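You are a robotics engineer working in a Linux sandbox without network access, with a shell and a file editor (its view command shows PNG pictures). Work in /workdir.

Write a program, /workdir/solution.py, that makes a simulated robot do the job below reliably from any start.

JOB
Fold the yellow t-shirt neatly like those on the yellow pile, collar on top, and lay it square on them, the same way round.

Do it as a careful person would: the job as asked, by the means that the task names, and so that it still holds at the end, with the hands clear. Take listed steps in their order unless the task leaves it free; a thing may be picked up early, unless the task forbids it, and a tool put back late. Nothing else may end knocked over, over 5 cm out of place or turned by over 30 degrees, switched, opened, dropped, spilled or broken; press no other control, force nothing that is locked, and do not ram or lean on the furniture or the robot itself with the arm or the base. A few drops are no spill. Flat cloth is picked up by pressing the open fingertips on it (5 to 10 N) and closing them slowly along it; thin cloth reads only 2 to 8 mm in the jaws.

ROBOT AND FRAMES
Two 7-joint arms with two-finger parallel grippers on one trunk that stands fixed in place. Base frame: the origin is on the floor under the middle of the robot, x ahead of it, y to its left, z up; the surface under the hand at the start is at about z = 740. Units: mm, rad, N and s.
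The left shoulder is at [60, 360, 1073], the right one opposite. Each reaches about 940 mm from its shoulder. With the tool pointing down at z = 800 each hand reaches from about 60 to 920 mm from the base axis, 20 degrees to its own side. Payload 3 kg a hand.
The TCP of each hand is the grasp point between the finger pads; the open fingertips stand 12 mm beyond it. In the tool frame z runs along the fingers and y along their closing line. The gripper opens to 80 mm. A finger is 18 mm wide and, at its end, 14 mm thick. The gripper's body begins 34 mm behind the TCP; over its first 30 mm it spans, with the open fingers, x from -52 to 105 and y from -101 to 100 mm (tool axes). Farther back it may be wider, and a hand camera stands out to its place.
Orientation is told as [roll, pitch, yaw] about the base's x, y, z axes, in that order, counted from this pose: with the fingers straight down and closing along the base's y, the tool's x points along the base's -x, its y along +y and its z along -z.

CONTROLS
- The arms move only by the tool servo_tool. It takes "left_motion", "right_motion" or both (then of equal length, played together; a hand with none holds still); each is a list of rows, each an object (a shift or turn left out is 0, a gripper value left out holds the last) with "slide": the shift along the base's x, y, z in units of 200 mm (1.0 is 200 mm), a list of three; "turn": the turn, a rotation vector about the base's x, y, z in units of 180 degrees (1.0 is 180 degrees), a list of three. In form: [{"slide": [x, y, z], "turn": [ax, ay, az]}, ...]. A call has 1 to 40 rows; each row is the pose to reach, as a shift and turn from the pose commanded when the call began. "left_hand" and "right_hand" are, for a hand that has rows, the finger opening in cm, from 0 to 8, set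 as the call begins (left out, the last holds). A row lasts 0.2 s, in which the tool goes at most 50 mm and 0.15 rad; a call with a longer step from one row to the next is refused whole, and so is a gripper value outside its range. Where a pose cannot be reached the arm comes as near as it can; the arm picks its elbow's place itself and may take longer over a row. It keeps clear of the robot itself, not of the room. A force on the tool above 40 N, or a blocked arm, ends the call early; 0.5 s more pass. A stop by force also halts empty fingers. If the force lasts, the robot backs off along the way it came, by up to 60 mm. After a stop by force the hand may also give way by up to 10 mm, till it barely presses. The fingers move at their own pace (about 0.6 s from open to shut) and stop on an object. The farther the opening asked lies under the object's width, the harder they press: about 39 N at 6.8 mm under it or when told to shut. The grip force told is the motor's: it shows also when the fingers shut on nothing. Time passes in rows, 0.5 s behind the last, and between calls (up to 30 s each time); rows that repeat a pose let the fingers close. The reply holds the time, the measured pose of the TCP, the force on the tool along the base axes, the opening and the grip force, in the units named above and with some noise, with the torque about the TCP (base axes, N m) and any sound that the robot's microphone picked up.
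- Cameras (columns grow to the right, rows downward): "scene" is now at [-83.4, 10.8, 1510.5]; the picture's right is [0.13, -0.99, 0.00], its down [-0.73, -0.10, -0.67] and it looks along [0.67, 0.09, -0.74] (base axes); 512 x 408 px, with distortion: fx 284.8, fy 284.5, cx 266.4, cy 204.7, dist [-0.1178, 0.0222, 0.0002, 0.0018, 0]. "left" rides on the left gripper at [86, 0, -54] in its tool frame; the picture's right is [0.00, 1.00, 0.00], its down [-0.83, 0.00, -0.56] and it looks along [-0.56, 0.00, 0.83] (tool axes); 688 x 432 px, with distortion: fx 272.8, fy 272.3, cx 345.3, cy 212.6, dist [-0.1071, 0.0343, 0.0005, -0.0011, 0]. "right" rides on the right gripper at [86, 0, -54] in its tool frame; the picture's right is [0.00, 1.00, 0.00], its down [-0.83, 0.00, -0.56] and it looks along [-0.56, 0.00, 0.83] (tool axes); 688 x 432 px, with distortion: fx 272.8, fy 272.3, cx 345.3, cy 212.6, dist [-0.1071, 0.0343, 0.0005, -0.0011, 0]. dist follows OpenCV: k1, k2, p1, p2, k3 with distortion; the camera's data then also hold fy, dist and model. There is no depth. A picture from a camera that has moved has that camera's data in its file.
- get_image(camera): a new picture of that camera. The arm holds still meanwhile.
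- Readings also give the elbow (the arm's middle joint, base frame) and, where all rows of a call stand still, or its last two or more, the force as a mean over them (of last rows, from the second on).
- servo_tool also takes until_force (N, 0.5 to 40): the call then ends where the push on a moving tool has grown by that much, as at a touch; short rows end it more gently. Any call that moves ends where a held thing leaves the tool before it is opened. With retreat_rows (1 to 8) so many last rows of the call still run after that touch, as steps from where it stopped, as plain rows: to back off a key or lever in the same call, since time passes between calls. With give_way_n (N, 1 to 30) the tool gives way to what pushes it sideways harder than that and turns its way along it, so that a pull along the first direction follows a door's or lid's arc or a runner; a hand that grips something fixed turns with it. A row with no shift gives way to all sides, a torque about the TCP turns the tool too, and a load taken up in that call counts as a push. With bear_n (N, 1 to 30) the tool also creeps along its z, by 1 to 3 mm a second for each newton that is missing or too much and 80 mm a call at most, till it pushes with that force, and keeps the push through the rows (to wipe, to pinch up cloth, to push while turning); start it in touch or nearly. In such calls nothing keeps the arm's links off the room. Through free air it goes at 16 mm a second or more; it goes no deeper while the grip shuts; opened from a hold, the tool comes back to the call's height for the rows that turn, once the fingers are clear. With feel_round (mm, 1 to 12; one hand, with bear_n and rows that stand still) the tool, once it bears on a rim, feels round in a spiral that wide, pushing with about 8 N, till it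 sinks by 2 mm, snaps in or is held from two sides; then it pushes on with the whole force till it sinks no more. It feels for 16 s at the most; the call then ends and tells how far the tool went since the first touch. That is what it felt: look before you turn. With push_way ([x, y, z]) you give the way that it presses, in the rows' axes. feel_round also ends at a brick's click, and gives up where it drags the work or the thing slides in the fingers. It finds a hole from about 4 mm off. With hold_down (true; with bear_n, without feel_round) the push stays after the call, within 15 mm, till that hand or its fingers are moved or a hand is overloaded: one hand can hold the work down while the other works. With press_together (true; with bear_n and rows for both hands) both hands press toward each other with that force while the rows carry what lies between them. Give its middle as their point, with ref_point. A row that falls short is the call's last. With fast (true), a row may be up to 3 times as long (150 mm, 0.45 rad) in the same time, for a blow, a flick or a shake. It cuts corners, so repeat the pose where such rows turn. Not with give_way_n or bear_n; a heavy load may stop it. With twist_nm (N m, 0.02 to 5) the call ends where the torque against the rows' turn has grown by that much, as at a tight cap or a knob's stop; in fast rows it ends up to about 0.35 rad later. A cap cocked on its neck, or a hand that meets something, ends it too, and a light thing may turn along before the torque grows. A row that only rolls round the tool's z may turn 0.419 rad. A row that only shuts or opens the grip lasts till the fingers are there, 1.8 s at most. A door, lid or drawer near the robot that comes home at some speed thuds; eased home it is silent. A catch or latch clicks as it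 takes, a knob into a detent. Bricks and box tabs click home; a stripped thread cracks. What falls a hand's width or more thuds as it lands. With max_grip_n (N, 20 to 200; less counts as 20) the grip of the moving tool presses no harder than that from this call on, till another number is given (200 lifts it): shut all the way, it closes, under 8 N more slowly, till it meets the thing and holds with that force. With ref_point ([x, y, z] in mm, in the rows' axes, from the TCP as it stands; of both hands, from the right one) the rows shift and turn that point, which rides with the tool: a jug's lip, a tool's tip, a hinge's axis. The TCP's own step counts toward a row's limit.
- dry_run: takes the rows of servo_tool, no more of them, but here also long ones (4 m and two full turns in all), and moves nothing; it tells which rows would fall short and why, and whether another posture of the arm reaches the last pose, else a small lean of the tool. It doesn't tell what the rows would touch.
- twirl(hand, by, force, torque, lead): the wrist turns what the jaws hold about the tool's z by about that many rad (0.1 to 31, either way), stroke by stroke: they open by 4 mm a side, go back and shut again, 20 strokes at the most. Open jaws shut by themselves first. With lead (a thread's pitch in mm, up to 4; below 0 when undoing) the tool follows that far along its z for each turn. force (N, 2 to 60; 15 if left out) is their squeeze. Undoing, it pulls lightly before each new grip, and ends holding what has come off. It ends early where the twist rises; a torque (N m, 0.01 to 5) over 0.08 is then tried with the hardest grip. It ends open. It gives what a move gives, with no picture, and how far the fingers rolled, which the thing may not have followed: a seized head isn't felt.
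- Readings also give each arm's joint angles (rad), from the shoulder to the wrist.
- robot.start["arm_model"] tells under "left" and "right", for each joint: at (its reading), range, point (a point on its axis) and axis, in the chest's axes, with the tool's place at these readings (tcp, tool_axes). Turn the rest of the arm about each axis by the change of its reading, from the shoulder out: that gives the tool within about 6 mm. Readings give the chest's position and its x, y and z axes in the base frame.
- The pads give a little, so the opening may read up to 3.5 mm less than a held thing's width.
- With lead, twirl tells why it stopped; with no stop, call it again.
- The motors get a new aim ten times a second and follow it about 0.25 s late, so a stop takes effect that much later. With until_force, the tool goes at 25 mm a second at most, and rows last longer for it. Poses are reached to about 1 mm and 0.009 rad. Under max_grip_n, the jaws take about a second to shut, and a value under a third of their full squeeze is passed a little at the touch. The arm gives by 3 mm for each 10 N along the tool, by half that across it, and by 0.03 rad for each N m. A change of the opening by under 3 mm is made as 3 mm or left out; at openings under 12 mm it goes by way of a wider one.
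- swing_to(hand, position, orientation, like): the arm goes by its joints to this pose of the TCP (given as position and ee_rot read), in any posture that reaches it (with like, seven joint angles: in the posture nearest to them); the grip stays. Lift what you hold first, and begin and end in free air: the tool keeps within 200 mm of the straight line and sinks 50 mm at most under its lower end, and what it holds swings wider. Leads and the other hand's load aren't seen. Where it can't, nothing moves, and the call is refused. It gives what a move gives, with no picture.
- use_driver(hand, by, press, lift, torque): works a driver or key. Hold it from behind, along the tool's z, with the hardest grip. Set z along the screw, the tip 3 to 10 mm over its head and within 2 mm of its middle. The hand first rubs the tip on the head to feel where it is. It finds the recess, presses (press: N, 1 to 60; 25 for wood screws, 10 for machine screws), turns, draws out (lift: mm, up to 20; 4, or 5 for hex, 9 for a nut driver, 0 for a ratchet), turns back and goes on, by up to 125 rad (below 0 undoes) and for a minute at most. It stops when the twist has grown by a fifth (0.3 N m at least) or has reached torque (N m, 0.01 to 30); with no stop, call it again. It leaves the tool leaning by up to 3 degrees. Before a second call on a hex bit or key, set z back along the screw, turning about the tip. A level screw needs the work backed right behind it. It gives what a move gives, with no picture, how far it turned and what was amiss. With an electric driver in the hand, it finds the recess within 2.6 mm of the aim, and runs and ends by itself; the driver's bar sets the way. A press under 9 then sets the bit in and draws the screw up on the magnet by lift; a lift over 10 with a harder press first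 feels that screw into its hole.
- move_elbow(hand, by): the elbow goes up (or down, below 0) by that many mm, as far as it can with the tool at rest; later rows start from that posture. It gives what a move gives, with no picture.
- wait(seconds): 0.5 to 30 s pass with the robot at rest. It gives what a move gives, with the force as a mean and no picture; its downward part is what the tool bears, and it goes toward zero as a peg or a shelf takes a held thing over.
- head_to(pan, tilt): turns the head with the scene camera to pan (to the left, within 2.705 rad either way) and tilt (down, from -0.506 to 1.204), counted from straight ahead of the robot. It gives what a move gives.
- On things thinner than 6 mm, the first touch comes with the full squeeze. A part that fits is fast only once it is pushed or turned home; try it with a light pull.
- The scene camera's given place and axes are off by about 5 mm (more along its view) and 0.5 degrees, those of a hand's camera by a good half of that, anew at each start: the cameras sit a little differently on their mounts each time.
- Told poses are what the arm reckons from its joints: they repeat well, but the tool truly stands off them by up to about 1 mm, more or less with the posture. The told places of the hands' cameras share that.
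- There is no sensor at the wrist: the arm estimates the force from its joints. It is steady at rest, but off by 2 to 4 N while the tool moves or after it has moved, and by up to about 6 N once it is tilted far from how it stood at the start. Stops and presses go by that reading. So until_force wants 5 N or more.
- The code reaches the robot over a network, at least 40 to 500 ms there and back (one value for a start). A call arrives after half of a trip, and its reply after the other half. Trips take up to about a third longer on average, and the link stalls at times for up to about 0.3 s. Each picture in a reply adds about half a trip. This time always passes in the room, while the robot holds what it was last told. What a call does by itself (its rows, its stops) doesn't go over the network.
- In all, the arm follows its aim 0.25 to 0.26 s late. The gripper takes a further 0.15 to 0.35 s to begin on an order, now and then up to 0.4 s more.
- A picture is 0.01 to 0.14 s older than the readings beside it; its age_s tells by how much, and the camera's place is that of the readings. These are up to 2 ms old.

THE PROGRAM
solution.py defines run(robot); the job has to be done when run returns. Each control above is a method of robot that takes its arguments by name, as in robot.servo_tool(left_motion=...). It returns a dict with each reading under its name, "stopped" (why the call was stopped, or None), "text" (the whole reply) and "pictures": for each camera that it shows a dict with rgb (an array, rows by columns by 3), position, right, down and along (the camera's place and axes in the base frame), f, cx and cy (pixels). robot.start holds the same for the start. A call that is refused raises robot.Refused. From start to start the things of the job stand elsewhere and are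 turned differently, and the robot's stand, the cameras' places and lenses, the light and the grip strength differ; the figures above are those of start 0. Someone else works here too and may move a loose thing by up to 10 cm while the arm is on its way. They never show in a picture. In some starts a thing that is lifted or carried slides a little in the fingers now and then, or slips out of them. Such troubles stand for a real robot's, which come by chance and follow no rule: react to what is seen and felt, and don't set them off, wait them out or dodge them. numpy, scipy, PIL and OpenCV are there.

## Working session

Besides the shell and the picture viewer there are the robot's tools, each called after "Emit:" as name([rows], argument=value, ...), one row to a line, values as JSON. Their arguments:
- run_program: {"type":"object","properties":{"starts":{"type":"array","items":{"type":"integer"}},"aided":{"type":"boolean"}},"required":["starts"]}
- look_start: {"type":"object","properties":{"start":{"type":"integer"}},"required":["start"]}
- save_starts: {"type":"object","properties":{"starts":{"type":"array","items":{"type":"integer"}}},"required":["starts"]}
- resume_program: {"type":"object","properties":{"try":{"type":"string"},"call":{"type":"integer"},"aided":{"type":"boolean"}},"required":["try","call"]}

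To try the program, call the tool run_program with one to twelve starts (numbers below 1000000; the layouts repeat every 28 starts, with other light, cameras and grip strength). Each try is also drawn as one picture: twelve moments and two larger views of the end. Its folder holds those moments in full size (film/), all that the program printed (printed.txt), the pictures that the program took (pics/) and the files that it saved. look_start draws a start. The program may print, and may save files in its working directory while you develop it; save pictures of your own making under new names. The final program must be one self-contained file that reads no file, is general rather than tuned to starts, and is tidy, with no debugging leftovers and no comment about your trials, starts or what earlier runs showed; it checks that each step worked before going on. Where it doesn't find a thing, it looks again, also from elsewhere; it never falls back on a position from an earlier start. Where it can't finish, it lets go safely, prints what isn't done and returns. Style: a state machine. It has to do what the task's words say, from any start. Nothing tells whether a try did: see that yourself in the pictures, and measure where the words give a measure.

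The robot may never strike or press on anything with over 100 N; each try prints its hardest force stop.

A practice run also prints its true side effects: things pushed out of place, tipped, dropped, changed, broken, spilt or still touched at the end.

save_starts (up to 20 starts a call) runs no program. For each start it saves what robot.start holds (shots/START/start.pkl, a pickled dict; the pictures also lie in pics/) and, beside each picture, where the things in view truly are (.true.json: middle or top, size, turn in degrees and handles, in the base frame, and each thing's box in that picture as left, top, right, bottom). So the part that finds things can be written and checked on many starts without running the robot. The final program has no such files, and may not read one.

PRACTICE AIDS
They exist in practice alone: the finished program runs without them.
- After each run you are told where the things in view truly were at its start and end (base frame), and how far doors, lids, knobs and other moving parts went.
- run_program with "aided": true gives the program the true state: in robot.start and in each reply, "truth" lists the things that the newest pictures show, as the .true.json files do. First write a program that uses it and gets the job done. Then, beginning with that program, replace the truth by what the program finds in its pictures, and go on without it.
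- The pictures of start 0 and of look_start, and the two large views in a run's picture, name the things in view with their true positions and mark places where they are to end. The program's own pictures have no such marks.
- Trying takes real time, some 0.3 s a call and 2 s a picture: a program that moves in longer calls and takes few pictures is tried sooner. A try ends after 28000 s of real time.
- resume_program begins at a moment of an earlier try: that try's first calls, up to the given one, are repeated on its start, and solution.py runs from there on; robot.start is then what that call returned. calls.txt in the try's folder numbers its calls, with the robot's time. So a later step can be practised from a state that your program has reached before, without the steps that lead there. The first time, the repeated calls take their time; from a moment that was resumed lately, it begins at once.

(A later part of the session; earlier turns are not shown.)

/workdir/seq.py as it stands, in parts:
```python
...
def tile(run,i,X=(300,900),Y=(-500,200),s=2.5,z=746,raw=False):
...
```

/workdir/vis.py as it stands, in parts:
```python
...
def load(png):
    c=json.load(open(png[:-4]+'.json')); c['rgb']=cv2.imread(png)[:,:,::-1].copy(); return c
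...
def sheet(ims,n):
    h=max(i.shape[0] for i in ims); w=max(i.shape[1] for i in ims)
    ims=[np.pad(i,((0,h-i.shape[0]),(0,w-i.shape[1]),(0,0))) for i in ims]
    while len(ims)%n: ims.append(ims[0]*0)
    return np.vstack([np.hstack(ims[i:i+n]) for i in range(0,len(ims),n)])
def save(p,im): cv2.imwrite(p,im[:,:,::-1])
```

```bash
cd /workdir; cat dev.py; cat solution.py; cat mock.py; cat brief.py; cat seq.py
```

```text
import json,time,pickle,traceback
import numpy as np
class Logged:
    """Dev proxy: logs each call and the truth to log.txt."""
    def __init__(s,robot):
        s._r=robot; s.start=robot.start; s.Refused=robot.Refused; s._f=open('log.txt','w'); s._n=0; s._t=time.time(); s.last=robot.start; s._p=0
    def say(s,*a): print(*a,file=s._f,flush=True)
    def __getattr__(s,name):
        def call(**kw):
            r=getattr(s._r,name)(**kw); s._n+=1
            if 'left_position' in r: s.last=r
            L=s.last; f=lambda v:'('+','.join('%.0f'%x for x in v)+')'
            ex=' '.join(f'{k}={v}' for k,v in kw.items() if not k.endswith('motion'))
            s.say(f"[{s._n}] t={L['time']:.1f} real={time.time()-s._t:.0f} {name if name!='servo_tool' else ''} {ex} "+' '.join(f"{h[0].upper()}{f(L[h+'_position'])} g{L[h+'_finger_gap']} F{f(L[h+'_wrist_force'])}" for h in('left','right'))+(f" STOP {r['stopped']}" if r.get('stopped') else '')+(' SHORT '+r['text'][:300].replace('\n',' ') if 'short' in r.get('text','') else ''))
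            if name=='get_image':
                s.say('  PIC',s._p,kw['camera'],json.dumps(r.get('truth',[]))); s._p+=1
            return r
        return call
def which_start(robot):
    for s in range(28):
        d=pickle.load(open(f'/workdir/shots/{s}/start.pkl','rb'))
        if np.allclose(d['left_position'],robot.start['left_position'],atol=1): return s
    return -1
def launch(robot,module,variant=lambda st:{}):
    st=which_start(robot); robot=Logged(robot)
    v=variant(st); module.P.update(v); robot.say('# VARIANT',st,v)
    module.note=lambda *a:robot.say('#',*a)
    try: module.run(robot)
    except Exception: robot.say('# CRASH',traceback.format_exc()); print('CRASH')
import sys
sys.path.insert(0,'/workdir')
import shirt,dev
ORDER=[1,6,8,10,12,15,17,18,24,27,20,0]
def run(robot):
    dev.launch(robot,shirt,lambda st:dict(limit=270,shake=ORDER.index(st)%2,half_across=int(ORDER.index(st)%3==0)))
import sys,pickle,inspect,numpy as np,cv2
from scipy.spatial.transform import Rotation as Rot
import shirt as S, kin, dev
LAY={16:(464,(696,112,-81),(723,-667,20)),0:(414,(704,164,-72),(747,-584,27)),14:(358,(685,111,-104),(772,-655,-27)),
 13:(260,(498,108,-119),(485,-672,-11)),6:(316,(652,195,-97),(636,-466,13)),7:(260,(564,113,-91),(438,-561,16))}
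class Mock:
    Refused=RuntimeError
    def __init__(s,st,face_up):
        s.start=pickle.load(open('shots/0/start.pkl','rb')); s.near,s.b,s.p=LAY[st]; s.face=face_up
        s.arm={h:kin.Arm(h) for h in S.HANDS}; s.q={h:s.arm[h].at.copy() for h in S.HANDS}
        s.pose={h:(np.array(s.start[h+'_position']),Rot.identity()) for h in S.HANDS}; s.gap={h:80 for h in S.HANDS}; s.t=0; s.ht=(0,.8); s.nt=0
        for p in s.start['pictures'].values(): p['rgb']=p['rgb']*0+128
    def reply(s,**k):
        r=dict(time=s.t,stopped=None,text='',**k)
        for h in S.HANDS: r.update({h+'_position':s.pose[h][0].tolist(),h+'_ee_rot':s.pose[h][1].as_euler('xyz').tolist(),h+'_finger_gap':s.gap[h],h+'_wrist_force':[0,0,0]})
        return r
    def head_to(s,pan,tilt): s.ht=(pan,tilt); s.t+=1; return s.reply()
    def servo_tool(s,**k):
        for h in S.HANDS:
            rows=k.get(h+'_motion')
            if not rows: continue
            assert 1<=len(rows)<=40
            if 'until_force' in k: rows=rows[:2]
            p0,q0=s.pose[h]; pp,qq=p0,q0; worst=0; f=3 if k.get('fast') else 1
            for r in rows:
                p=p0+200*np.array(r['slide']); q=Rot.from_rotvec(np.pi*np.array(r['turn']))*q0
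                assert np.linalg.norm(p-pp)<=50*f and (q*qq.inv()).magnitude()<=.15*f,(np.linalg.norm(p-pp),(q*qq.inv()).magnitude())
                s.q[h],e=s.arm[h].ik(p,q.as_matrix()@kin.DOWN,s.q[h]); pp,qq=p,q
                if e>worst: worst,wp=e,(p.round(),q.as_euler('xyz',degrees=True).round(),s.q[h].round(2))
            if worst>4: print('   UNREACH',s.where(),h,'%.0f'%worst,*wp)
            s.pose[h]=(pp,qq)
            if h+'_hand' in k: s.gap[h]=k[h+'_hand']*10 or 3
            n=len(rows)
        d=np.linalg.norm(s.pose['left'][0]-s.pose['right'][0])
        if d<240: print('   close',s.where(),'%.0f'%d)
        s.t+=.2*n+.7; return s.reply()
    def where(s): return '/'.join(f.function for f in inspect.stack()[::-1] if f.filename.endswith('shirt.py') and f.function not in('run','call','move'))
    def get_image(s,camera):
        c=dict(s.start['pictures'][camera]); job=[f.frame.f_locals['self'] for f in inspect.stack() if f.function=='shot'][0]
        if camera=='scene':
            R=Rot.from_euler('yz',s.ht[::-1]); c.update(along=R.apply([1,0,0]),right=R.apply([0,-1,0]),down=R.apply([0,0,-1]))
        else:
            p,q=s.pose[camera]; M=q.as_matrix()@kin.DOWN
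            c.update(position=p+M@[86,0,-54],right=M@[0,1,0],down=M@[-.829,0,-.559],along=M@[-.559,0,.829])
        c['dist']=[0]*5; im=np.full_like(c['rgb'],128)
        def poly(P,z,col):
            P=np.array(P,float); P=np.c_[P,np.full(len(P),z)] if P.shape[1]==2 else P
            P=S.border(np.vstack([P,P[:1]]),10); u,v=S.project(c,P); ok=u>-999
            if ok.sum()>2: cv2.fillPoly(im,[np.c_[u,v][ok].round().astype(np.int32)],col)
        rect=lambda w,a,b:np.array([[-w,a],[w,a],[w,b],[-w,b]])
        Y=(200,160,40); RED=(200,30,30)
        for y in range(-900,500,100): poly([[s.near,y],[s.near+720,y],[s.near+720,y+101],[s.near,y+101]],740,(60,90,140))
        B=S.Frame(s.b[:2],s.b[2]+90); poly(B.world(rect(95,-130,130)),800,(70,55,50))
        F=S.Frame(s.p[:2],s.p[2])
        for z in (745,778): poly(F.world(rect(88,-108,108)),z,Y)
        poly(F.world(rect(40,-70,-45)),778,RED)
        w=s.where(); full=np.vstack([S.OUTLINE,S.OUTLINE[::-1]*[-1,1]])
        if 'survey' in w or 'pick_up' in w: poly(B.world(rect(60,-90,90)),815,Y)
        elif 'lowest' in w:
            t=s.pose[min(job.arms.holding)][0]
            for d in ([30,0,0],[0,30,0]): poly([t-d,t+d,t+d-[0,0,440],t-d-[0,0,440]],0,Y)
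        elif 'find_hem' in w:
            if len(job.arms.holding)==2: s.ends=[s.pose[h][0][:2] for h in S.HANDS]
            l,r=s.ends; poly([l,r,r*.6+l*.4+[210,0]],745,Y)
        elif 'spread' in w and camera!='scene':
            F=S.Frame((max(s.near+10,345),max(job.middle,job.left_limit-250)),0); poly(F.world(full*[.9,1]),745,Y)
            if s.face: poly(F.world(rect(40,230,260)),745,RED)
        elif 'inspect' in w:
            o=full.copy(); o[:,0]=np.maximum(o[:,0],-85); poly(job.guess.world(o),745,Y)
            if job.face_up: poly(job.guess.world(rect(40,230,260)),745,RED)
        elif 'fold_far' in w: poly(job.shirt.world(rect(85,0,405)),750,Y)
        elif 'fold_in' in w: poly(job.strip.world(rect(85,190,405)),755,Y)
        c['rgb']=im; cv2.imwrite('v/m.png',im[...,::-1]); return s.reply(pictures={camera:c})
if __name__=='__main__':
    S.note=lambda *a:print('#',*a) if '-v' in sys.argv or a[0]=='pinch' and float(a[3].split()[1])>25 or a[0]=='SETBACK' else None
    for st in [int(a) for a in sys.argv[1:] if a.isdigit()]:
        print('=====',st); m=Mock(st,st%2==0); S.run(m); print('time',m.t)
import sys,re,glob
run=sys.argv[1]; n=int(sys.argv[2]) if len(sys.argv)>2 else 900
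for d in sorted(glob.glob(f'runs/{run}_start*'),key=lambda s:int(s.split('start')[1])):
    if len(sys.argv)>3 and d.split('start')[1] not in sys.argv[3:]: continue
    out=[];t=0;pic=-1
    for l in open(d+'/log.txt'):
        m=re.match(r'\[(\d+)\] t=([\d.]+)',l)
        if m:
            t=float(m[2]); c=m[1]
            if 'STOP' in l and 'until_force' not in l: out.append('STOP@'+c)
            if 'SHORT' in l: out.append('SHORT@'+c)
        if l.startswith('  PIC'): pic=int(l.split()[1])
        if l.startswith('# '):
            l=l[2:].strip()
            if l.startswith('STATE'): out.append(f'|{l[6:]}@{t:.0f}/p{pic+1}')
            elif l.startswith(('pinch','near ','corner','VARIANT')) and not l.startswith('near fold'): pass
            elif l.startswith('regrasp'): w=l.split(); out.append(w[2][0]+w[4])
            else: out.append(l.replace('SETBACK','!!').replace('the ','').replace('overlap ','').replace('face_up','up'))
    print(d.split('start')[1]+':',' '.join(out)[:n]); print()
import sys,json,re
from vis import *
from sh import pics
from lib0 import balance
def truths(run):
    T={}
    for l in open(f'runs/{run}/log.txt'):
        if l.startswith('  PIC'):
            w=l.split(None,3); T[int(w[1])]=json.loads(w[3])
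    return T
def tile(run,i,X=(300,900),Y=(-500,200),s=2.5,z=746,raw=False):
    ps=pics(run); cam=load(ps[i]); g=balance(cam['rgb']); k=1.0/max(np.percentile(cam['rgb'],90)/200,.5); cam['rgb']=np.clip(cam['rgb']*g*k,0,255).astype(np.uint8)
    t=[x for x in truths(run).get(i,[]) if x['name']=='yellow t-shirt']
    W,H=int((Y[1]-Y[0])/s),int((X[1]-X[0])/s)
    if raw or 'scene' in ps[i]:
        c=project(cam,t[0]['centre']) if t else np.array([256,200]); f=1.25
        M=np.array([[f,0,W/2-f*c[0]],[0,f,H/2-f*c[1]]]); im=cv2.warpAffine(cam['rgb'],M,(W,H),flags=cv2.INTER_CUBIC)
        px=lambda q:M@np.r_[project(cam,q),1]
    else:
        im=top(cam,z,X,Y,s); px=lambda q:((Y[1]-q[1])/s,(X[1]-q[0])/s)
    if t:
        for k,q in enumerate(t[0]['own_corners']+[t[0]['neck']]):
            a,b=px(q); cv2.putText(im,'0123N'[k],(int(a)-4,int(b)+4),0,.4,(255,0,0) if k<2 else (255,255,255),1)
    cv2.putText(im,f"{run.split('start')[1]} p{i}",(3,12),0,.45,(255,0,255),1)
    return im
if __name__=='__main__':
    ims=[]
    for a in sys.argv[3:]:
        st,r=a.split(':'); run=f'{sys.argv[1]}_start{st}'
        for part in r.split(','):
            lo,hi=(part.split('-')*2)[:2]
            ims+=[tile(run,i) for i in range(int(lo),min(int(hi)+1,len(pics(run))))]
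    save('v/a.png',sheet(ims,int(sys.argv[2])))
```

```bash
cd /workdir; sed -n 338,485p shirt.py; cat kin.py; cat vis.py; cat sh.py
```

```text
        for h in ways:
            poses[h] += [last[h]] * rest
        for h, opening in (grip or {}).items():
            options[h + "_hand"] = opening / 10
            if opening > 0:
                self.holding.discard(h)
        for first in range(0, max(map(len, poses.values())), 40):
            for h in ways:
                point, back = self.position(h), self.turn(h).inv()
                options[h + "_motion"] = [
                    {"slide": ((p - point) / 200).tolist(), "turn": ((q * back).as_rotvec() / np.pi).tolist()}
                    for p, q in poses[h][first:first + 40]]
            stopped = self.call("servo_tool", **options)["stopped"]
            lost = {h for h in self.holding if not self.has_cloth(h)}
            if lost:
                self.holding -= lost
                raise Setback("the cloth slipped out of the %s hand" % " and ".join(sorted(lost)))
            if stopped and "until_force" in options:
                return
            if stopped:
                raise Setback("a move was stopped: %s" % stopped)

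    def stay(self, hands, rows=1, **options):
        self.move({h: [] for h in hands}, rest=rows, **options)

    def close(self, hands, **options):
        """Shut these hands; tell whether each has cloth."""
        self.stay(hands, grip={h: 0 for h in hands}, **options)
        self.holding |= {h for h in hands if self.has_cloth(h)}
        return self.holding >= set(hands)


# ---------------------------------------------------------------- the job

def sideways(hand, pitch=-75):
    return attitude(-75 * SIDE[hand], pitch)


class Job:
    def __init__(self, robot):
        self.arms = Arms(robot)
        self.gain = {name: white_balance(p["rgb"]) for name, p in robot.start["pictures"].items()}

    # ---- seeing

    def shot(self, camera):
        picture = self.arms.call("get_image", camera=camera)["pictures"][camera]
        return Shot(picture, self.gain[camera], camera != "scene")

    def viewpoint(self, hand, target, height, yaw):
        point = at(np.asarray(target) + toward(yaw) * (95 - 0.22 * height), TABLE + height - 68)
        turn = attitude(yaw, 10)
        while extension(hand, point, turn) > 700:
            point[:2] -= 5 * toward(azimuth(hand, point))
        return point, turn

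    def parked(self, hand):
        y = self.left_limit + 200 if hand == "left" else self.right_limit - 100
        return np.array([430.0, y, 1100.0]), attitude(-60 * SIDE[hand])

    def look(self, hand, target, height=480, yaw=0):
        """Picture of a place on the table; an idle other hand goes out of the way."""
        ways = {hand: [self.viewpoint(hand, target, height, yaw)]}
        if OTHER[hand] not in self.arms.holding:
            ways[OTHER[hand]] = [self.parked(OTHER[hand])]
        self.arms.move(ways, step=48, grip={h: 80 for h in ways}, rest=1)
        return self.shot(hand)

    def shirt_in(self, plan):
        found = blobs(plan.cloth & self.top & ~morph(self.pile.mask, cv2.MORPH_DILATE, 16), 6000)
        if not found:
            raise Setback("the shirt is not where it was put")
        return found[0]

    def measure_pile(self, shot, around):
        low, high = shot.plan(TABLE + 6), shot.plan(PILE_TOP - 2)
        found = blobs(low.cloth & high.cloth, 20000)
        mask = min(found, key=lambda m: np.linalg.norm(GRID[m].mean(0) - around))
        angle = heading(GRID[mask].mean(0) - GRID[mask & high.red].mean(0))
        return Block(mask, angle)

    # ---- handling

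    def pinch_pose(self, hand, point, yaw):
        """Pose to pinch here with about this yaw, within reach and clear of the basket."""
        body = np.array([[x, y, -34] for x in (-45, 35) for y in (-100, -50, 0, 50, 100)]
                        + [[105, y, -34] for y in (-25, 25)]) @ DOWN
        point = at(point, TABLE + 12)
        options = []
        for swing in range(-60, 61, 10):
            if not -200 < (yaw + swing - azimuth(hand, point)) * SIDE[hand] < 108:
                continue
            for pitch in range(-18, 31, 3):
                turn = attitude(yaw + swing, pitch)
                corners = point + turn.apply(body)
                overlap = np.minimum(RIM + 5 - corners[:, 2], 8 - value_at(self.to_basket, corners)).max()
                strain = extension(hand, point, turn) - 705
                cost = abs(swing) + 0.8 * abs(pitch) + 5 * max(overlap, 0) + 8 * max(strain, 0)
                options.append((cost, yaw + swing, pitch))
        cost, yaw, pitch = min(options)
        note("pinch", hand, point.round(), "cost %.0f yaw %.0f pitch %d" % (cost, yaw, pitch))
        return yaw, attitude(yaw, pitch)

    def pinch(self, spots, opening, thickness=4):
        """Press the open fingertips on the cloth and close them; spots are hand: (point, yaw)."""
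        arms, ways, yaws = self.arms, {}, {}
        for hand, (point, yaw) in spots.items():
            yaws[hand], turn = self.pinch_pose(hand, point, yaw)
            ways[hand] = [reaching(hand, at(point, TABLE + 170), yaws[hand])]
            ways[hand] += [(at(point, TABLE + z), turn) for z in (90, 34 + thickness, 15 + thickness)]
        arms.move(ways, step=48, grip={h: opening for h in spots})
        arms.stay(spots, rows=4, bear_n=8)
        if not arms.close(spots, bear_n=8):
            raise Setback("a pinch caught nothing")
        return yaws

    def let_go(self, hands, opening=36):
        arms = self.arms
        ways = {h: [(arms.position(h) + [0, 0, 40], None), (arms.position(h) + [0, 0, 110], None)] for h in hands}
        arms.move(ways, grip={h: opening for h in hands}, pause=4)

    def tighten(self, most):
        """Part the hands till the cloth between them is taut; gives their distance."""
        arms = self.arms
        line = arms.position("left") - arms.position("right")
        extra = unit(line) * max(most - np.linalg.norm(line), 10) / 2
        arms.move({h: [(arms.position(h) + SIDE[h] * extra, None)] for h in HANDS}, step=5, until_force=6)
        span = np.linalg.norm(arms.position("left") - arms.position("right"))
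        note("span %.0f -> %.0f" % (np.linalg.norm(line), span))
        return span

    def swing_over(self, hinges, ends, yaws):
        """Carry each hand in an arc over its hinge point to its end point."""
        arms, ways = self.arms, {}
        for hand, hinge in hinges.items():
            start, end = arms.position(hand), ends[hand]
            rise = 0.85 * np.linalg.norm(start[:2] - hinge)
            ways[hand] = []
            for t in np.linspace(0, 1, 11)[1:]:
                across = (1 - np.cos(np.pi * t)) / 2
                point = start + (end - start) * across
                point[2] = max(point[2], TABLE + 15 + rise * np.sin(np.pi * t))
                ways[hand].append(reaching(hand, point, yaws[hand][0] + (yaws[hand][1] - yaws[hand][0]) * across))
        arms.move(ways, step=30, rest=1)

    # ---- states

    def survey(self):
import numpy as np, pickle
from scipy.spatial.transform import Rotation as Rot
from scipy.optimize import least_squares
D=pickle.load(open('/workdir/shots/0/start.pkl','rb'))
DOWN=np.diag([-1.,1.,-1.])
def rod(a,t):
    K=np.array([[0,-a[2],a[1]],[a[2],0,-a[0]],[-a[1],a[0],0]]); return np.eye(3)+np.sin(t)*K+(1-np.cos(t))*K@K
class Arm:
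    def __init__(s,h):
        m=D['arm_model'][h]; s.at=np.array(m['at']); s.rng=np.array(m['range'])
        s.pt=np.array(m['point'])+[0,0,1073.]; s.ax=np.array(m['axis']); s.ax/=np.linalg.norm(s.ax,axis=1)[:,None]
        s.tcp=np.array(m['tcp'])+[0,0,1073.]; s.T=np.array(m['tool_axes']).T
    def fk(s,q):
        R=np.eye(3); t=np.zeros(3); P=[];A=[]
        for i in range(7):
            P.append(R@s.pt[i]+t); A.append(R@s.ax[i])
            r=rod(s.ax[i],q[i]-s.at[i]); t=t+R@(s.pt[i]-r@s.pt[i]); R=R@r
        p=R@s.tcp+t; P=np.array(P);A=np.array(A)
        J=np.vstack([np.cross(A,p-P).T,A.T*200])
        return p,R@s.T,P,J
    def ik(s,p,R,q,it=60):
        q=np.array(q,float)
        for _ in range(it):
            pp,RR,P,J=s.fk(q)
            e=np.r_[p-pp,200*Rot.from_matrix(R@RR.T).as_rotvec()]
            if np.linalg.norm(e)<.3: break
            free=np.ones(7,bool)
            for k in range(3):
                Jf=J*free; dq=Jf.T@np.linalg.solve(Jf@Jf.T+100*np.eye(6),e)
                hit=((q+dq<s.rng[:,0])|(q+dq>s.rng[:,1]))&free
                if not hit.any(): break
                free&=~hit
            dq*=min(1,.3/np.abs(dq).max())
            q=np.clip(q+dq,s.rng[:,0],s.rng[:,1])
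        return q,np.linalg.norm(e)
    def track(s,way,q=None,verbose=True):
        q=s.at.copy() if q is None else q
        out=[]
        for p,rot in way:
            p0,R0,_,_=s.fk(q); R=rot.as_matrix()@DOWN; p=np.array(p,float)
            rv=Rot.from_matrix(R@R0.T).as_rotvec(); n=int(max(np.linalg.norm(p-p0)/40,np.linalg.norm(rv)/.14))+1; worst=0
            for i in range(1,n+1):
                q,e=s.ik(p0+(p-p0)*i/n,Rot.from_rotvec(rv*i/n).as_matrix()@R0,q); worst=max(worst,e)
            P=s.fk(q)[2]
            if verbose: print(p,'err %.1f worst %.1f'%(e,worst),'q',q.round(2),'margin %.2f'%np.minimum(q-s.rng[:,0],s.rng[:,1]-q).min(),'elbow',P[3].round(),'wrist',P[5].round())
            out.append((e,worst,q))
        return out
import numpy as np, cv2, json, pickle
def project(cam, P):
    P=np.asarray(P,float)-np.asarray(cam['position'])
    z=P@np.asarray(cam['along']); zz=np.maximum(z,1e-3)
    x=P@np.asarray(cam['right'])/zz; y=P@np.asarray(cam['down'])/zz
    k1,k2,p1,p2,k3=cam['dist']; r2=x*x+y*y
    g=1+k1*r2+k2*r2*r2+k3*r2**3
    u=cam['f']*(x*g+2*p1*x*y+p2*(r2+2*x*x))+cam['cx']
    v=cam['fy']*(y*g+p1*(r2+2*y*y)+2*p2*x*y)+cam['cy']
    bad=(z<1)|(r2>4)
    return np.stack([np.where(bad,-1e3,u),np.where(bad,-1e3,v)],-1)
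def top(cam,z=740,x=(150,1100),y=(-1000,700),s=2.0):
    X,Y=np.meshgrid(np.arange(x[1],x[0],-s),np.arange(y[1],y[0],-s),indexing='ij')
    uv=project(cam,np.stack([X,Y,np.full_like(X,z)],-1)).astype(np.float32)
    return cv2.remap(cam['rgb'],uv[...,0],uv[...,1],cv2.INTER_CUBIC)
def load(png):
    c=json.load(open(png[:-4]+'.json')); c['rgb']=cv2.imread(png)[:,:,::-1].copy(); return c
def grid(im,x=(150,1100),y=(-1000,700),s=2.0,step=100):
    im=im.copy()
    for X in range(int(np.ceil(x[0]/step)*step),int(x[1]),step):
        r=int((x[1]-X)/s); cv2.putText(im,str(X),(0,r),0,.35,(255,255,255),1)
        for Y in range(int(np.ceil(y[0]/step)*step),int(y[1]),step):
            c=int((y[1]-Y)/s); cv2.drawMarker(im,(c,r),(255,255,255),0,4)
    for Y in range(int(np.ceil(y[0]/step)*step),int(y[1]),step):
        c=int((y[1]-Y)/s); cv2.putText(im,str(Y),(c-10,10),0,.35,(255,255,255),1)
    return im
def sheet(ims,n):
    h=max(i.shape[0] for i in ims); w=max(i.shape[1] for i in ims)
    ims=[np.pad(i,((0,h-i.shape[0]),(0,w-i.shape[1]),(0,0))) for i in ims]
    while len(ims)%n: ims.append(ims[0]*0)
    return np.vstack([np.hstack(ims[i:i+n]) for i in range(0,len(ims),n)])
def save(p,im): cv2.imwrite(p,im[:,:,::-1])
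import sys,glob
from vis import *
def pics(run,cam=''):
    return [p for p in sorted(glob.glob(f'/workdir/runs/{run}/pics/*{cam}.png')) if '/000_' not in p]
if __name__=='__main__':
    run=sys.argv[1]; n=int(sys.argv[2]); f=float(sys.argv[3]); sl=slice(*[int(x) if x else None for x in (sys.argv[4] if len(sys.argv)>4 else ':').split(':')])
    ims=[]
    for p in pics(run)[sl]:
        im=cv2.resize(cv2.imread(p)[:,:,::-1],None,fx=f,fy=f,interpolation=cv2.INTER_AREA).copy(); cv2.putText(im,p.split('/')[-1][:-4],(3,14),0,.5,(255,0,0),1); ims.append(im)
    save('/workdir/v/a.png',sheet(ims,n))
```

View /workdir/start0/pics/000_scene.png

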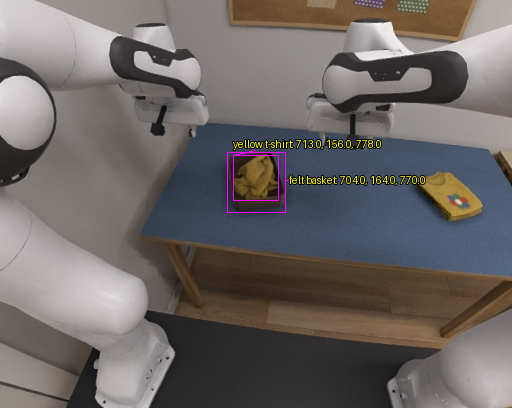

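```bash
cd /workdir; sed -n 485,560p shirt.py; ls runs | head -80; python3 - <<'E'
import pickle,json,glob
d=pickle.load(open('shots/0/start.pkl','rb'))
print(d.keys())
print(json.dumps(d['arm_model']['left']))
print(open(glob.glob('shots/0/pics/*scene.true.json')[0]).read())
E
```

```text
    def survey(self):
        arms = self.arms
        arms.move({"left": [self.viewpoint("left", (520, 180), 520, 0)],
                   "right": [self.viewpoint("right", (520, -330), 520, 0)]}, step=48, rest=1)
        plan = self.shot("right").plan(TABLE)
        table = blobs(plan.table, 100000)[0]
        self.near = np.median([GRID[:, j, 0][table[:, j]].min() for j in np.flatnonzero(table.any(0))])
        self.top = (GRID[..., 0] > self.near + 3) & (GRID[..., 0] < self.near + 700)
        self.top &= GRID[..., 1] > GRID[table][:, 1].min()
        things = [GRID[m].mean(0) for m in blobs(plan.cloth & self.top, 8000)]
        heap, pile = max(things, key=lambda p: p[1]), min(things, key=lambda p: p[1])
        arms.move({"left": [self.viewpoint("left", heap, 450, 0)],
                   "right": [self.viewpoint("right", pile, 400, 0)]}, step=48, rest=1)
        self.pile = self.measure_pile(self.shot("right"), pile)
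        shot = self.shot("left")
        plan = shot.plan(RIM)
        solid = morph(convex(blobs(plan.table, 50000)[0]) & ~plan.table & plan.seen, cv2.MORPH_OPEN, 20)
        self.basket = convex(min(blobs(solid, 20000), key=lambda m: np.linalg.norm(GRID[m].mean(0) - heap)))
        self.to_basket = distance_map(self.basket)
        self.left_limit = GRID[self.basket][:, 1].min()
        self.right_limit = GRID[self.pile.mask][:, 1].max()
        self.middle = (self.left_limit + self.right_limit) / 2
        self.crease = np.clip(self.near + 18, 400, 440)
        room = self.left_limit - self.right_limit - LENGTH
        self.collar = self.left_limit - np.clip(0.6 * room, 10, 45)
        self.heap = GRID[self.shirt_in(shot.plan(RIM + 15))].mean(0)
        note("near", self.near, "limits", self.left_limit, self.right_limit, self.pile, "heap", self.heap.round())
        return self.pick_up

    def pick_up(self):
        arms, hand = self.arms, "left"
        if value_at(self.to_basket, [self.heap])[0] < 0:
            arms.move({hand: [reaching(hand, at(self.heap, z), 0) for z in (RIM + 80, RIM + 8)]},
                      step=48, grip={hand: 80})
            if not arms.close([hand]):
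                raise Setback("the grip in the basket caught nothing")
        else:
            hand = "right"
            self.pinch({hand: (self.heap, 45)}, 60, thickness=16)
        arms.move({hand: [reaching(hand, at(self.heap, 1150), 0 if hand == "left" else 45, least=10)]}, step=48)
        return self.shake_out

    def lowest_point(self, holder):
        """Let the free hand face the hanging shirt's lower end and find it with two cameras."""
        arms, hand = self.arms, OTHER[holder]
        top = arms.position(holder)
        scene = self.shot("scene")
        sheet = np.array([[top[0], top[1] + dy, z] for dy in range(-120, 121, 5) for z in range(930, int(top[2]), 5)])
        sheet = sheet[scene.shows_cloth(sheet)]
        if len(sheet) < 100:
            raise Setback("nothing hangs from the hand")
        low = np.sort(sheet[:, 2])[3]
        ahead = sideways(hand).apply(DOWN[:, 2])
        arms.move({hand: [(at(top, low) - 250 * ahead, sideways(hand))]}, step=48, grip={hand: 80})
        steps = np.arange(-150, 150, 5.0)
        cloud = np.stack(np.meshgrid(top[0] + steps, top[1] + steps, low + np.arange(-80, 100, 5.0)), -1).reshape(-1, 3)
        for camera in (hand, "scene"):
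            cloud = cloud[self.shot(camera).shows_cloth(cloud)]
        if len(cloud) < 50:
            raise Setback("the lower end of the shirt was not found")
        low = np.sort(cloud[:, 2])[5]
        return at(np.median(cloud[cloud[:, 2] < low + 14], 0), low + 18), ahead

    def shake_out(self):
        """Pass the shirt from hand to hand by its lowest point till it hangs between two far corners."""
        arms = self.arms
        holder = min(arms.holding)
        x, y = 550, -60
        arms.call("head_to", pan=-0.1, tilt=0.5)
        done = 0
        for _ in range(9):
            hand = OTHER[holder]
            arms.move({holder: [((x, y, 1490), sideways(holder, -50))],
                       hand: [((480, y + SIDE[hand] * 380, 1200), sideways(hand))]},
                      step=48, grip={hand: 80}, pause=4 if hand in arms.holding else 0, rest=2)
            tip, ahead = self.lowest_point(holder)
003_start0
004_start1
004_start2
004_start7
005_start1
005_start10
005_start12
005_start15
005_start17
005_start18
005_start20
005_start24
005_start27
005_start6
005_start8
005_start9
006_start0
006_start1
006_start10
006_start11
006_start2
006_start3
006_start4
006_start5
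006_start6
006_start7
006_start8
006_start9
007_start0
007_start13
007_start14
007_start16
007_start19
007_start21
007_start22
007_start25
007_start26
007_start3
007_start6
007_start7
008_start0
008_start1
008_start10
008_start12
008_start15
008_start17
008_start18
008_start20
008_start24
008_start27
008_start6
008_start8
dict_keys(['stopped', 'text', 'time', 'left_position', 'left_ee_rot', 'left_wrist_force', 'left_ft_torque', 'left_finger_gap', 'left_grasp_force', 'left_joint angles', 'left_elbow', 'right_position', 'right_ee_rot', 'right_wrist_force', 'right_ft_torque', 'right_finger_gap', 'right_grasp_force', 'right_joint angles', 'right_elbow', 'chest position', 'chest axes', 'head pan, tilt', 'pictures', 'arm_model'])
{"at": [0.02705, -0.12741, -0.02583, 2.22896, -0.00367, 1.04039, 0.00297], "range": [[-2.86234, 2.86234], [-1.72788, 1.72788], [-2.86234, 2.86234], [0.10472, 3.03687], [-2.86234, 2.86234], [-0.57596, 3.12414], [-3.64774, 2.07694]], "point": [[60.0, 360.0, 0.0], [60.0, 360.0, 0.0], [19.8, 361.1, 313.4], [101.7, 361.0, 323.9], [474.6, 360.1, 200.7], [474.6, 360.1, 200.7], [562.6, 359.8, 93.7]], "axis": [[0.0, 0.0, -1.0], [0.027, 0.9996, 0.0], [0.1271, -0.0034, -0.9919], [0.0014, 1.0, -0.0033], [-0.8624, 0.0029, 0.5062], [0.0033, 1.0, -0.0001], [0.0003, 0.0001, 1.0]], "slides": [false, false, false, false, false, false, false], "tcp": [562.5, 359.8, -6.3], "tool_axes": [[-1.0, 0.0003, 0.0003], [0.0003, 1.0, -0.0001], [-0.0003, -0.0001, -1.0]]}
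{"time_s": 0.0, "things": [{"name": "yellow t-shirt", "centre": [713.0, 156.0, 778.0], "corners": [[821.0, 176.0, 771.0], [669.0, 244.0, 762.0], [593.0, 137.0, 747.0], [714.0, 74.0, 757.0]], "top_z": 847.0, "own_corners": [[699.0, 122.0, 746.0], [691.0, 181.0, 746.0], [659.0, 232.0, 746.0], [766.0, 128.0, 746.0]], "lies_open": 0.19, "neck": [710.0, 201.0, 792.0], "box": [233, 155, 278, 200]}, {"name": "felt basket", "centre": [704.0, 164.0, 770.0], "size": [190.0, 260.0, 60.0], "yaw": -72.0, "tilt": 0, "foot_top_z": [740.0, 800.0], "box": [227, 152, 285, 212]}]}
```

```bash
cd /workdir; python3 brief.py 008 700; head -c 1200 runs/008_start1/calls.txt; ls runs/008_start1 runs/005_start1
```

```text
0: |survey@0/p0 |pick_up@5/p3 |shake_out@13/p3 r221 l391 r375 l439 |find_hem@71/p18 hem hand right apex at -0.07 |spread@92/p20 span 195 -> 254 SHORT@61 spread 0.76 area 106772 up 0 |turn_over@112/p22 cuff [-192.  327.] hem [-81.   6.] span 316 -> 367 |inspect@143/p23 inspect 0.87 up 0 folded 0 angle 75.4 origin [ 442. -397.] off [44. 10.] worst -19 36 |turn_over@145/p24 cuff [233. 288.] hem [151.   8.] SHORT@80 SHORT@81 span 263 -> 341 |inspect@172/p25 inspect 0.91 up 1 folded 0 angle 87.5 origin [ 497. -402.] off [27. 40.] worst -20 27 |turn_over@176/p26 cuff [246. 303.] hem [177.  35.] span 247 -> 363 |inspect@201/p27 inspect 0.93 up 0 folded 0 angle 77.6 origin [ 439. -369.] off [19.  4.] w

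1: |survey@0/p0 |pick_up@6/p3 |shake_out@15/p3 r320 l439 r450 l431 |find_hem@80/p15 hem hand right apex at -0.23 |spread@104/p17 span 222 -> 340 spread 0.72 area 107976 up 1 |turn_over@124/p19 cuff [-167.  346.] hem [-145.    2.] span 319 -> 400 |inspect@152/p20 inspect 0.72 up 1 folded 0 angle 94.1 origin [ 507. -348.] off [90. 80.] worst -7 86 |turn_over@155/p21 cuff [164. 370.] hem [154.  80.] span 264 -> 309 |inspect@184/p22 inspect 0.78 up 0 folded 0 angle 80.3 origin [ 506. -325.] off [121.   9.] worst -16 119 |turn_over@187/p23 cuff [126. 309.] hem [148.   0.] span 283 -> 334 |inspect@218/p24 inspect 0.67 up 1 folded 0 angle 110.6 origin [ 536. -304.] off [110.  60.] worst -59 111 |turn_

6: |survey@0/p0 |pick_up@5/p3 |shake_out@16/p3 r290 l388 r393 l411 |find_hem@68/p15 hem hand left apex at 0.09 STOP@48 !! a move was stopped: stopped in row 15 (right hand): force on tool passed its limit at 40 N (readings are from after stop); commanded pose is now measured one |recover@85/p17 |shake_out@88/p17 r390 l391 r385 l416 |find_hem@138/p29 hem hand left apex at 0.12 SHORT@89 !! a pinch caught nothing |recover@160/p31 SHORT@92 |shake_out@161/p31 STOP@94 !! a move was stopped: stopped in row 3 (right hand): force on tool passed its limit at 40 N (readings are from after stop); commanded pose is now measured one |recover@164/p31 |shake_out@165/p31 r408 STOP@105 !! a move was stopped: sto

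8: |survey@0/p0 |pick_up@6/p3 |shake_out@15/p3 r218 l444 r420 l425 |find_hem@74/p15 hem hand right apex at -0.31 |spread@96/p17 span 236 -> 338 spread 0.67 area 104112 up 1 |turn_over@116/p19 cuff [-131.  318.] hem [-138.  -50.] STOP@59 !! a move was stopped: stopped in row 1 (left hand): arm was blocked (forearm on something outside); commanded pose is now measured one |recover@121/p19 |pick_up@127/p20 |shake_out@141/p20 STOP@68 !! a move was stopped: stopped in row 3 (left hand): arm was blocked (forearm on something outside); commanded pose is now measured one |recover@144/p20 |shake_out@145/p20 STOP@71 !! a move was stopped: stopped in row 2 (left hand): arm was blocked; commanded pose is n

10: |survey@0/p0 |pick_up@6/p3 |shake_out@14/p3 r223 l463 r469 l451 |find_hem@66/p15 hem hand right apex at -0.22 |spread@86/p17 span 218 -> 336 spread 0.59 area 83700 up 1 !! shirt did not open |recover@109/p19 |pick_up@114/p20 |shake_out@126/p20 l278 r452 STOP@84 !! a move was stopped: stopped in row 11 (left hand): arm was blocked; commanded pose is now measured one |recover@161/p26 |shake_out@162/p26 l439 r445 STOP@103 !! a move was stopped: stopped in row 9 (left hand): arm was blocked (forearm on something outside); commanded pose is now measured one |recover@193/p32 |shake_out@195/p32 STOP@106 !! a move was stopped: stopped in row 2 (left hand): arm was blocked (forearm on something outsi

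12: |survey@0/p0 |pick_up@5/p3 |shake_out@13/p3 r239 l444 r440 l456 |find_hem@82/p21 STOP@58 !! a move was stopped: stopped in row 13 (left hand): force on tool passed its limit at 40 N (readings are from after stop); commanded pose is now measured one |recover@89/p21 |shake_out@93/p21 l451 r455 l456 r437 |find_hem@141/p33 STOP@94 !! a move was stopped: stopped in row 13 (left hand): force on tool passed its limit at 50 N (readings are from after stop); commanded pose is now measured one |recover@148/p33 |shake_out@155/p33 STOP@98 !! a move was stopped: stopped in row 6 (left hand): arm was blocked (forearm on something outside); commanded pose is now measured one |recover@159/p33 |shake_out@160

15: |survey@0/p0 |pick_up@5/p3 |shake_out@17/p3 r335 l433 r442 l445 |find_hem@70/p15 hem hand right apex at -0.08 |spread@91/p17 span 232 -> 338 spread 0.72 area 102696 up 1 |turn_over@113/p19 cuff [-112.  301.] hem [-155.    0.] span 283 -> 330 |inspect@140/p20 inspect 0.67 up 1 folded 0 angle 92.1 origin [ 502. -334.] off [89. 83.] worst -18 117 |turn_over@142/p21 cuff [171. 380.] hem [147.  83.] span 272 -> 329 |inspect@170/p22 inspect 0.79 up 0 folded 0 angle 113.5 origin [ 584. -322.] off [73. 68.] worst -59 80 |turn_over@172/p23 cuff [192. 380.] hem [89. 10.] span 358 -> 400 |inspect@196/p24 inspect 0.74 up 1 folded 0 angle 100.1 origin [ 517. -295.] off [85. 68.] worst -10 85 |turn_over@1

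17: |survey@0/p0 |pick_up@5/p3 |shake_out@13/p3 r227 l375 r372 l405 |find_hem@64/p15 hem hand right apex at -0.03 |spread@84/p17 span 249 -> 340 spread 0.63 area 90248 up 1 |turn_over@102/p19 cuff [-121.  274.] hem [-153.    5.] STOP@59 !! a move was stopped: stopped in row 1 (left hand): arm was blocked (forearm on something outside); commanded pose is now measured one |recover@106/p19 |pick_up@111/p20 !! a pinch caught nothing |recover@117/p20 |pick_up@122/p21 |shake_out@132/p21 STOP@74 !! a move was stopped: stopped in row 3 (left hand): arm was blocked (forearm on something outside); commanded pose is now measured one |recover@135/p21 |shake_out@136/p21 STOP@77 !! a move was stopped: stopped

18: |survey@0/p0 |pick_up@6/p3 |shake_out@18/p3 r286 l396 r399 l415 |find_hem@74/p15 hem hand left apex at 0.12 STOP@48 !! a move was stopped: stopped in row 17 (right hand): force on tool passed its limit at 40 N (readings are from after stop); commanded pose is now measured one |recover@94/p17 |shake_out@96/p17 r386 l396 r368 l399 |find_hem@157/p29 hem hand right apex at -0.02 |spread@179/p31 span 204 -> 279 spread 0.78 area 109848 up 0 |turn_over@203/p33 cuff [-165.  317.] hem [-154.   -3.] span 296 -> 329 |inspect@234/p34 inspect 0.91 up 0 folded 0 angle 96.3 origin [ 456. -297.] off [43. 11.] worst -14 41 |turn_over@237/p35 cuff [213. 300.] hem [147.   6.] span 275 -> 383 |inspect@263/p36 i

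20: |survey@0/p0 |pick_up@6/p3 |shake_out@16/p3 r218 STOP@18 !! a move was stopped: stopped in row 12 (left hand): arm was blocked; commanded pose is now measured one |recover@36/p6 |shake_out@37/p6 STOP@21 !! a move was stopped: stopped in row 2 (left hand): arm was blocked (hand on something outside); commanded pose is now measured one |recover@40/p6 |shake_out@42/p6 STOP@24 !! a move was stopped: stopped in row 2 (left hand): arm was blocked (hand on something outside); commanded pose is now measured one |recover@44/p6 |shake_out@45/p6 STOP@27 !! a move was stopped: stopped in row 2 (left hand): arm was blocked (hand on something outside); commanded pose is now measured one |recover@48/p6 |sh

24: |survey@0/p0 |pick_up@5/p3 |shake_out@13/p3 r320 l428 r444 l436 |find_hem@67/p15 hem hand right apex at -0.21 |spread@88/p17 span 266 -> 338 spread 0.68 area 107744 up 1 |turn_over@107/p19 cuff [-131.  371.] hem [-138.  -54.] span 402 -> 412 SHORT@67 |inspect@138/p20 inspect 0.73 up 1 folded 0 angle 103.4 origin [ 546. -321.] off [91. 74.] worst -8 86 |turn_over@142/p21 cuff [168. 378.] hem [149.  74.] span 280 -> 322 |inspect@165/p22 inspect 0.77 up 0 folded 0 angle 91.1 origin [ 539. -323.] off [98. 36.] worst -18 96 |turn_over@168/p23 cuff [152. 297.] hem [122. -11.] span 283 -> 341 |inspect@196/p24 inspect 0.87 up 1 folded 0 angle 163.1 origin [ 662. -174.] off [55. 37.] worst -13 56 |tu

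27: |survey@0/p0 |pick_up@5/p3 |shake_out@15/p3 r210 l445 r455 l433 |find_hem@69/p15 hem hand right apex at -0.18 |spread@90/p17 span 258 -> 339 spread 0.71 area 113020 up 1 |turn_over@112/p19 cuff [-103.  374.] hem [-143.  -28.] span 381 -> 399 |inspect@146/p20 inspect 0.72 up 1 folded 0 angle 102.8 origin [ 535. -318.] off [88. 76.] worst -8 91 |turn_over@148/p21 cuff [170. 375.] hem [147.  75.] span 276 -> 324 |inspect@176/p22 inspect 0.71 up 0 folded 0 angle 85.4 origin [ 499. -349.] off [103.  55.] worst -20 86 |turn_over@178/p23 cuff [146. 359.] hem [147.  54.] span 278 -> 333 |inspect@207/p24 inspect 0.69 up 1 folded 0 angle 84.3 origin [ 475. -348.] off [79. 96.] worst -15 105 |turn_over

1 2.8 s servo_tool
2 3.1 s get_image
3 5.7 s servo_tool
4 6.1 s get_image
5 6.8 s get_image
6 9.7 s servo_tool
7 13.0 s servo_tool
8 15.4 s servo_tool
9 17.0 s head_to
10 21.3 s servo_tool
11 21.6 s get_image
12 23.4 s servo_tool
13 23.8 s get_image
14 24.4 s get_image
15 26.7 s servo_tool
16 32.6 s servo_tool
17 34.4 s servo_tool
18 38.7 s servo_tool
19 39.0 s get_image
20 41.1 s servo_tool
21 41.5 s get_image
22 42.0 s get_image
23 44.3 s servo_tool
24 46.4 s servo_tool
25 48.8 s servo_tool
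26 52.7 s servo_tool
27 53.0 s get_image
28 55.1 s servo_tool
29 55.4 s get_image
30 56.0 s get_image
31 59.0 s servo_tool
32 63.2 s servo_tool
33 65.6 s servo_tool
34 69.5 s servo_tool
35 69.9 s get_image
36 71.8 s servo_tool
37 72.1 s get_image
38 72.7 s get_image
39 75.9 s servo_tool
40 79.9 s servo_tool
41 83.7 s servo_tool
42 87.3 s servo_tool
43 88.8 s head_to
44 89.2 s get_image
45 92.5 s servo_tool
46 94.8 s servo_tool
47 95.2 s get_image
48 99.8 s servo_tool
49 101.5 s servo_tool
50 103.8 s servo_tool
51 107.1 s servo_tool
52 110.3 s servo_tool
53 110.7 s get_image
54 112.9 s servo_tool
55 117.4 s servo_tool
56 120.8 s servo_tool
57 123.5 s servo_tool
58 123.8 s get_image
59 129.4 s sruns/005_start1:
calls.txt
film
film.png
pics
printed.txt
solution.py

runs/008_start1:
calls.txt
film
film.png
log.txt
pics
printed.txt
solution.py
```

```bash
cd /workdir; python3 - <<'E'
from seq import *
ims=[]
for st,i in [(0,21),(1,18),(8,18),(10,18),(15,18),(17,18),(18,32),(24,18),(27,18)]:
    ims.append(tile(f'008_start{st}',i,X=(280,900),Y=(-480,140),s=2.0))
save('v/a.png',sheet(ims,5))
E
cat runs/005_start1/printed.txt | cut -c1-200 | grep -v '^\[' | head -40; ls runs/005_start1/pics | grep png | tr '\n' ' '
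```

```text
VARIANT 1 bear 40
TRUTH [([[528.0, -88.0, 1167.0], [575.0, -76.0, 1183.0], [614.0, -83.0, 1281.0], [592.0, -186.0, 1204.0]], [570.0, -90.0, 1364.0], 0.14)]
guess 1150.0
TRUTH [([[531.0, -89.0, 1167.0], [577.0, -77.0, 1183.0], [614.0, -83.0, 1281.0], [593.0, -188.0, 1205.0]], [570.0, -90.0, 1364.0], 0.14)]
tip [ 540.3  -90.4 1190. ] [45. 60. 10.]
L 210.98824611811906
TRUTH [([[541.0, -98.0, 1496.0], [565.0, -68.0, 1484.0], [587.0, -111.0, 1196.0], [587.0, -80.0, 1230.0]], [566.0, 25.0, 1121.0], 0.11)]
guess 1115.0
TRUTH [([[540.0, -97.0, 1496.0], [565.0, -67.0, 1484.0], [585.0, -122.0, 1199.0], [589.0, -88.0, 1231.0]], [569.0, 12.0, 1119.0], 0.1)]
tip [ 570.1  -15.2 1125. ] [25. 45. 10.]
L 380.9199915992859
TRUTH [([[585.0, -149.0, 1100.0], [560.0, -120.0, 1104.0], [597.0, -92.0, 1304.0], [594.0, -83.0, 1318.0]], [559.0, -63.0, 1513.0], 0.09)]
guess 1065.0
TRUTH [([[579.0, -149.0, 1100.0], [556.0, -118.0, 1104.0], [596.0, -93.0, 1303.0], [593.0, -84.0, 1318.0]], [559.0, -63.0, 1512.0], 0.1)]
tip [ 544.8 -134.9 1125. ] [ 80. 110.  15.]
L 375.8237485843597
TRUTH [([[562.0, -87.0, 1478.0], [557.0, -82.0, 1474.0], [599.0, -113.0, 1211.0], [638.0, -79.0, 1207.0]], [536.0, 20.0, 1134.0], 0.11)]
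guess 1100.0
TRUTH [([[562.0, -87.0, 1478.0], [556.0, -82.0, 1474.0], [601.0, -120.0, 1213.0], [638.0, -84.0, 1208.0]], [537.0, 10.0, 1132.0], 0.11)]
tip [ 5.410e+02 -3.000e-01  1.145e+03] [50. 50. 15.]
L 364.5490501976379
TRUTH [([[622.0, -146.0, 1116.0], [563.0, -103.0, 1113.0], [601.0, -54.0, 1321.0], [591.0, -44.0, 1321.0]], [551.0, -59.0, 1495.0], 0.09)]
guess 1095.0
TRUTH [([[626.0, -151.0, 1117.0], [563.0, -112.0, 1113.0], [600.0, -55.0, 1322.0], [590.0, -44.0, 1321.0]], [551.0, -59.0, 1495.0], 0.1)]
tip [ 564.9 -154.  1135. ] [120.  90.  10.]
L 368.1324354087805
TRUTH [([[713.0, -377.0, 1047.0], [675.0, -368.0, 1002.0], [722.0, -61.0, 880.0], [739.0, -65.0, 896.0]], [694.0, 18.0, 1086.0], 0.25)]
TRUTH [([[445.0, -381.0, 761.0], [462.0, -374.0, 742.0], [606.0, -69.0, 741.0], [610.0, -72.0, 753.0]], [425.0, 18.0, 799.0], 0.36)]
hem hand right {'left': array([386.71616206, 382.74507182, 197.50086076, 199.62612554]), 'right': array([ 37.26459446,  58.9291948 , 346.79165215, 344.80088457])}
TRUTH [([[461.0, -385.0, 747.0], [463.0, -375.0, 742.0], [606.0, -69.0, 741.0], [610.0, -72.0, 753.0]], [425.0, 18.0, 800.0], 0.37)]
TRUTH [([[470.0, -381.0, 750.0], [473.0, -372.0, 742.0], [602.0, -77.0, 743.0], [610.0, -77.0, 763.0]], [425.0, 18.0, 800.0], 0.36)]
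TRUTH [([[479.0, -370.0, 752.0], [484.0, -362.0, 742.0], [601.0, -76.0, 807.0], [610.0, -76.0, 827.0]], [425.0, 17.0, 841.0], 0.35)]
TRUTH [([[472.0, -330.0, 757.0], [481.0, -326.0, 742.0], [606.0, -156.0, 907.0], [614.0, -156.0, 928.0]], [473.0, 27.0, 938.0], 0.28)]
red 0 w 80.55
TRUTH [([[448.0, -303.0, 743.0], [469.0, -284.0, 747.0], [697.0, -252.0, 757.0], [724.0, -259.0, 750.0]], [731.0, -105.0, 752.0], 0.39)]
000_left.png 000_right.png 000_scene.png 007_scene.png 009_right.png 010_scene.png 017_scene.png 019_left.png 020_scene.png 026_scene.png 028_right.png 029_scene.png 036_scene.png 038_left.png 039_scene.png 046_scene.png 048_right.png 049_scene.png 055_scene.png 057_scene.png 060_right.png 065_right.png 067_scene.png 070_scene.png 076_left.png 077_right.png 078_scene.png 
```

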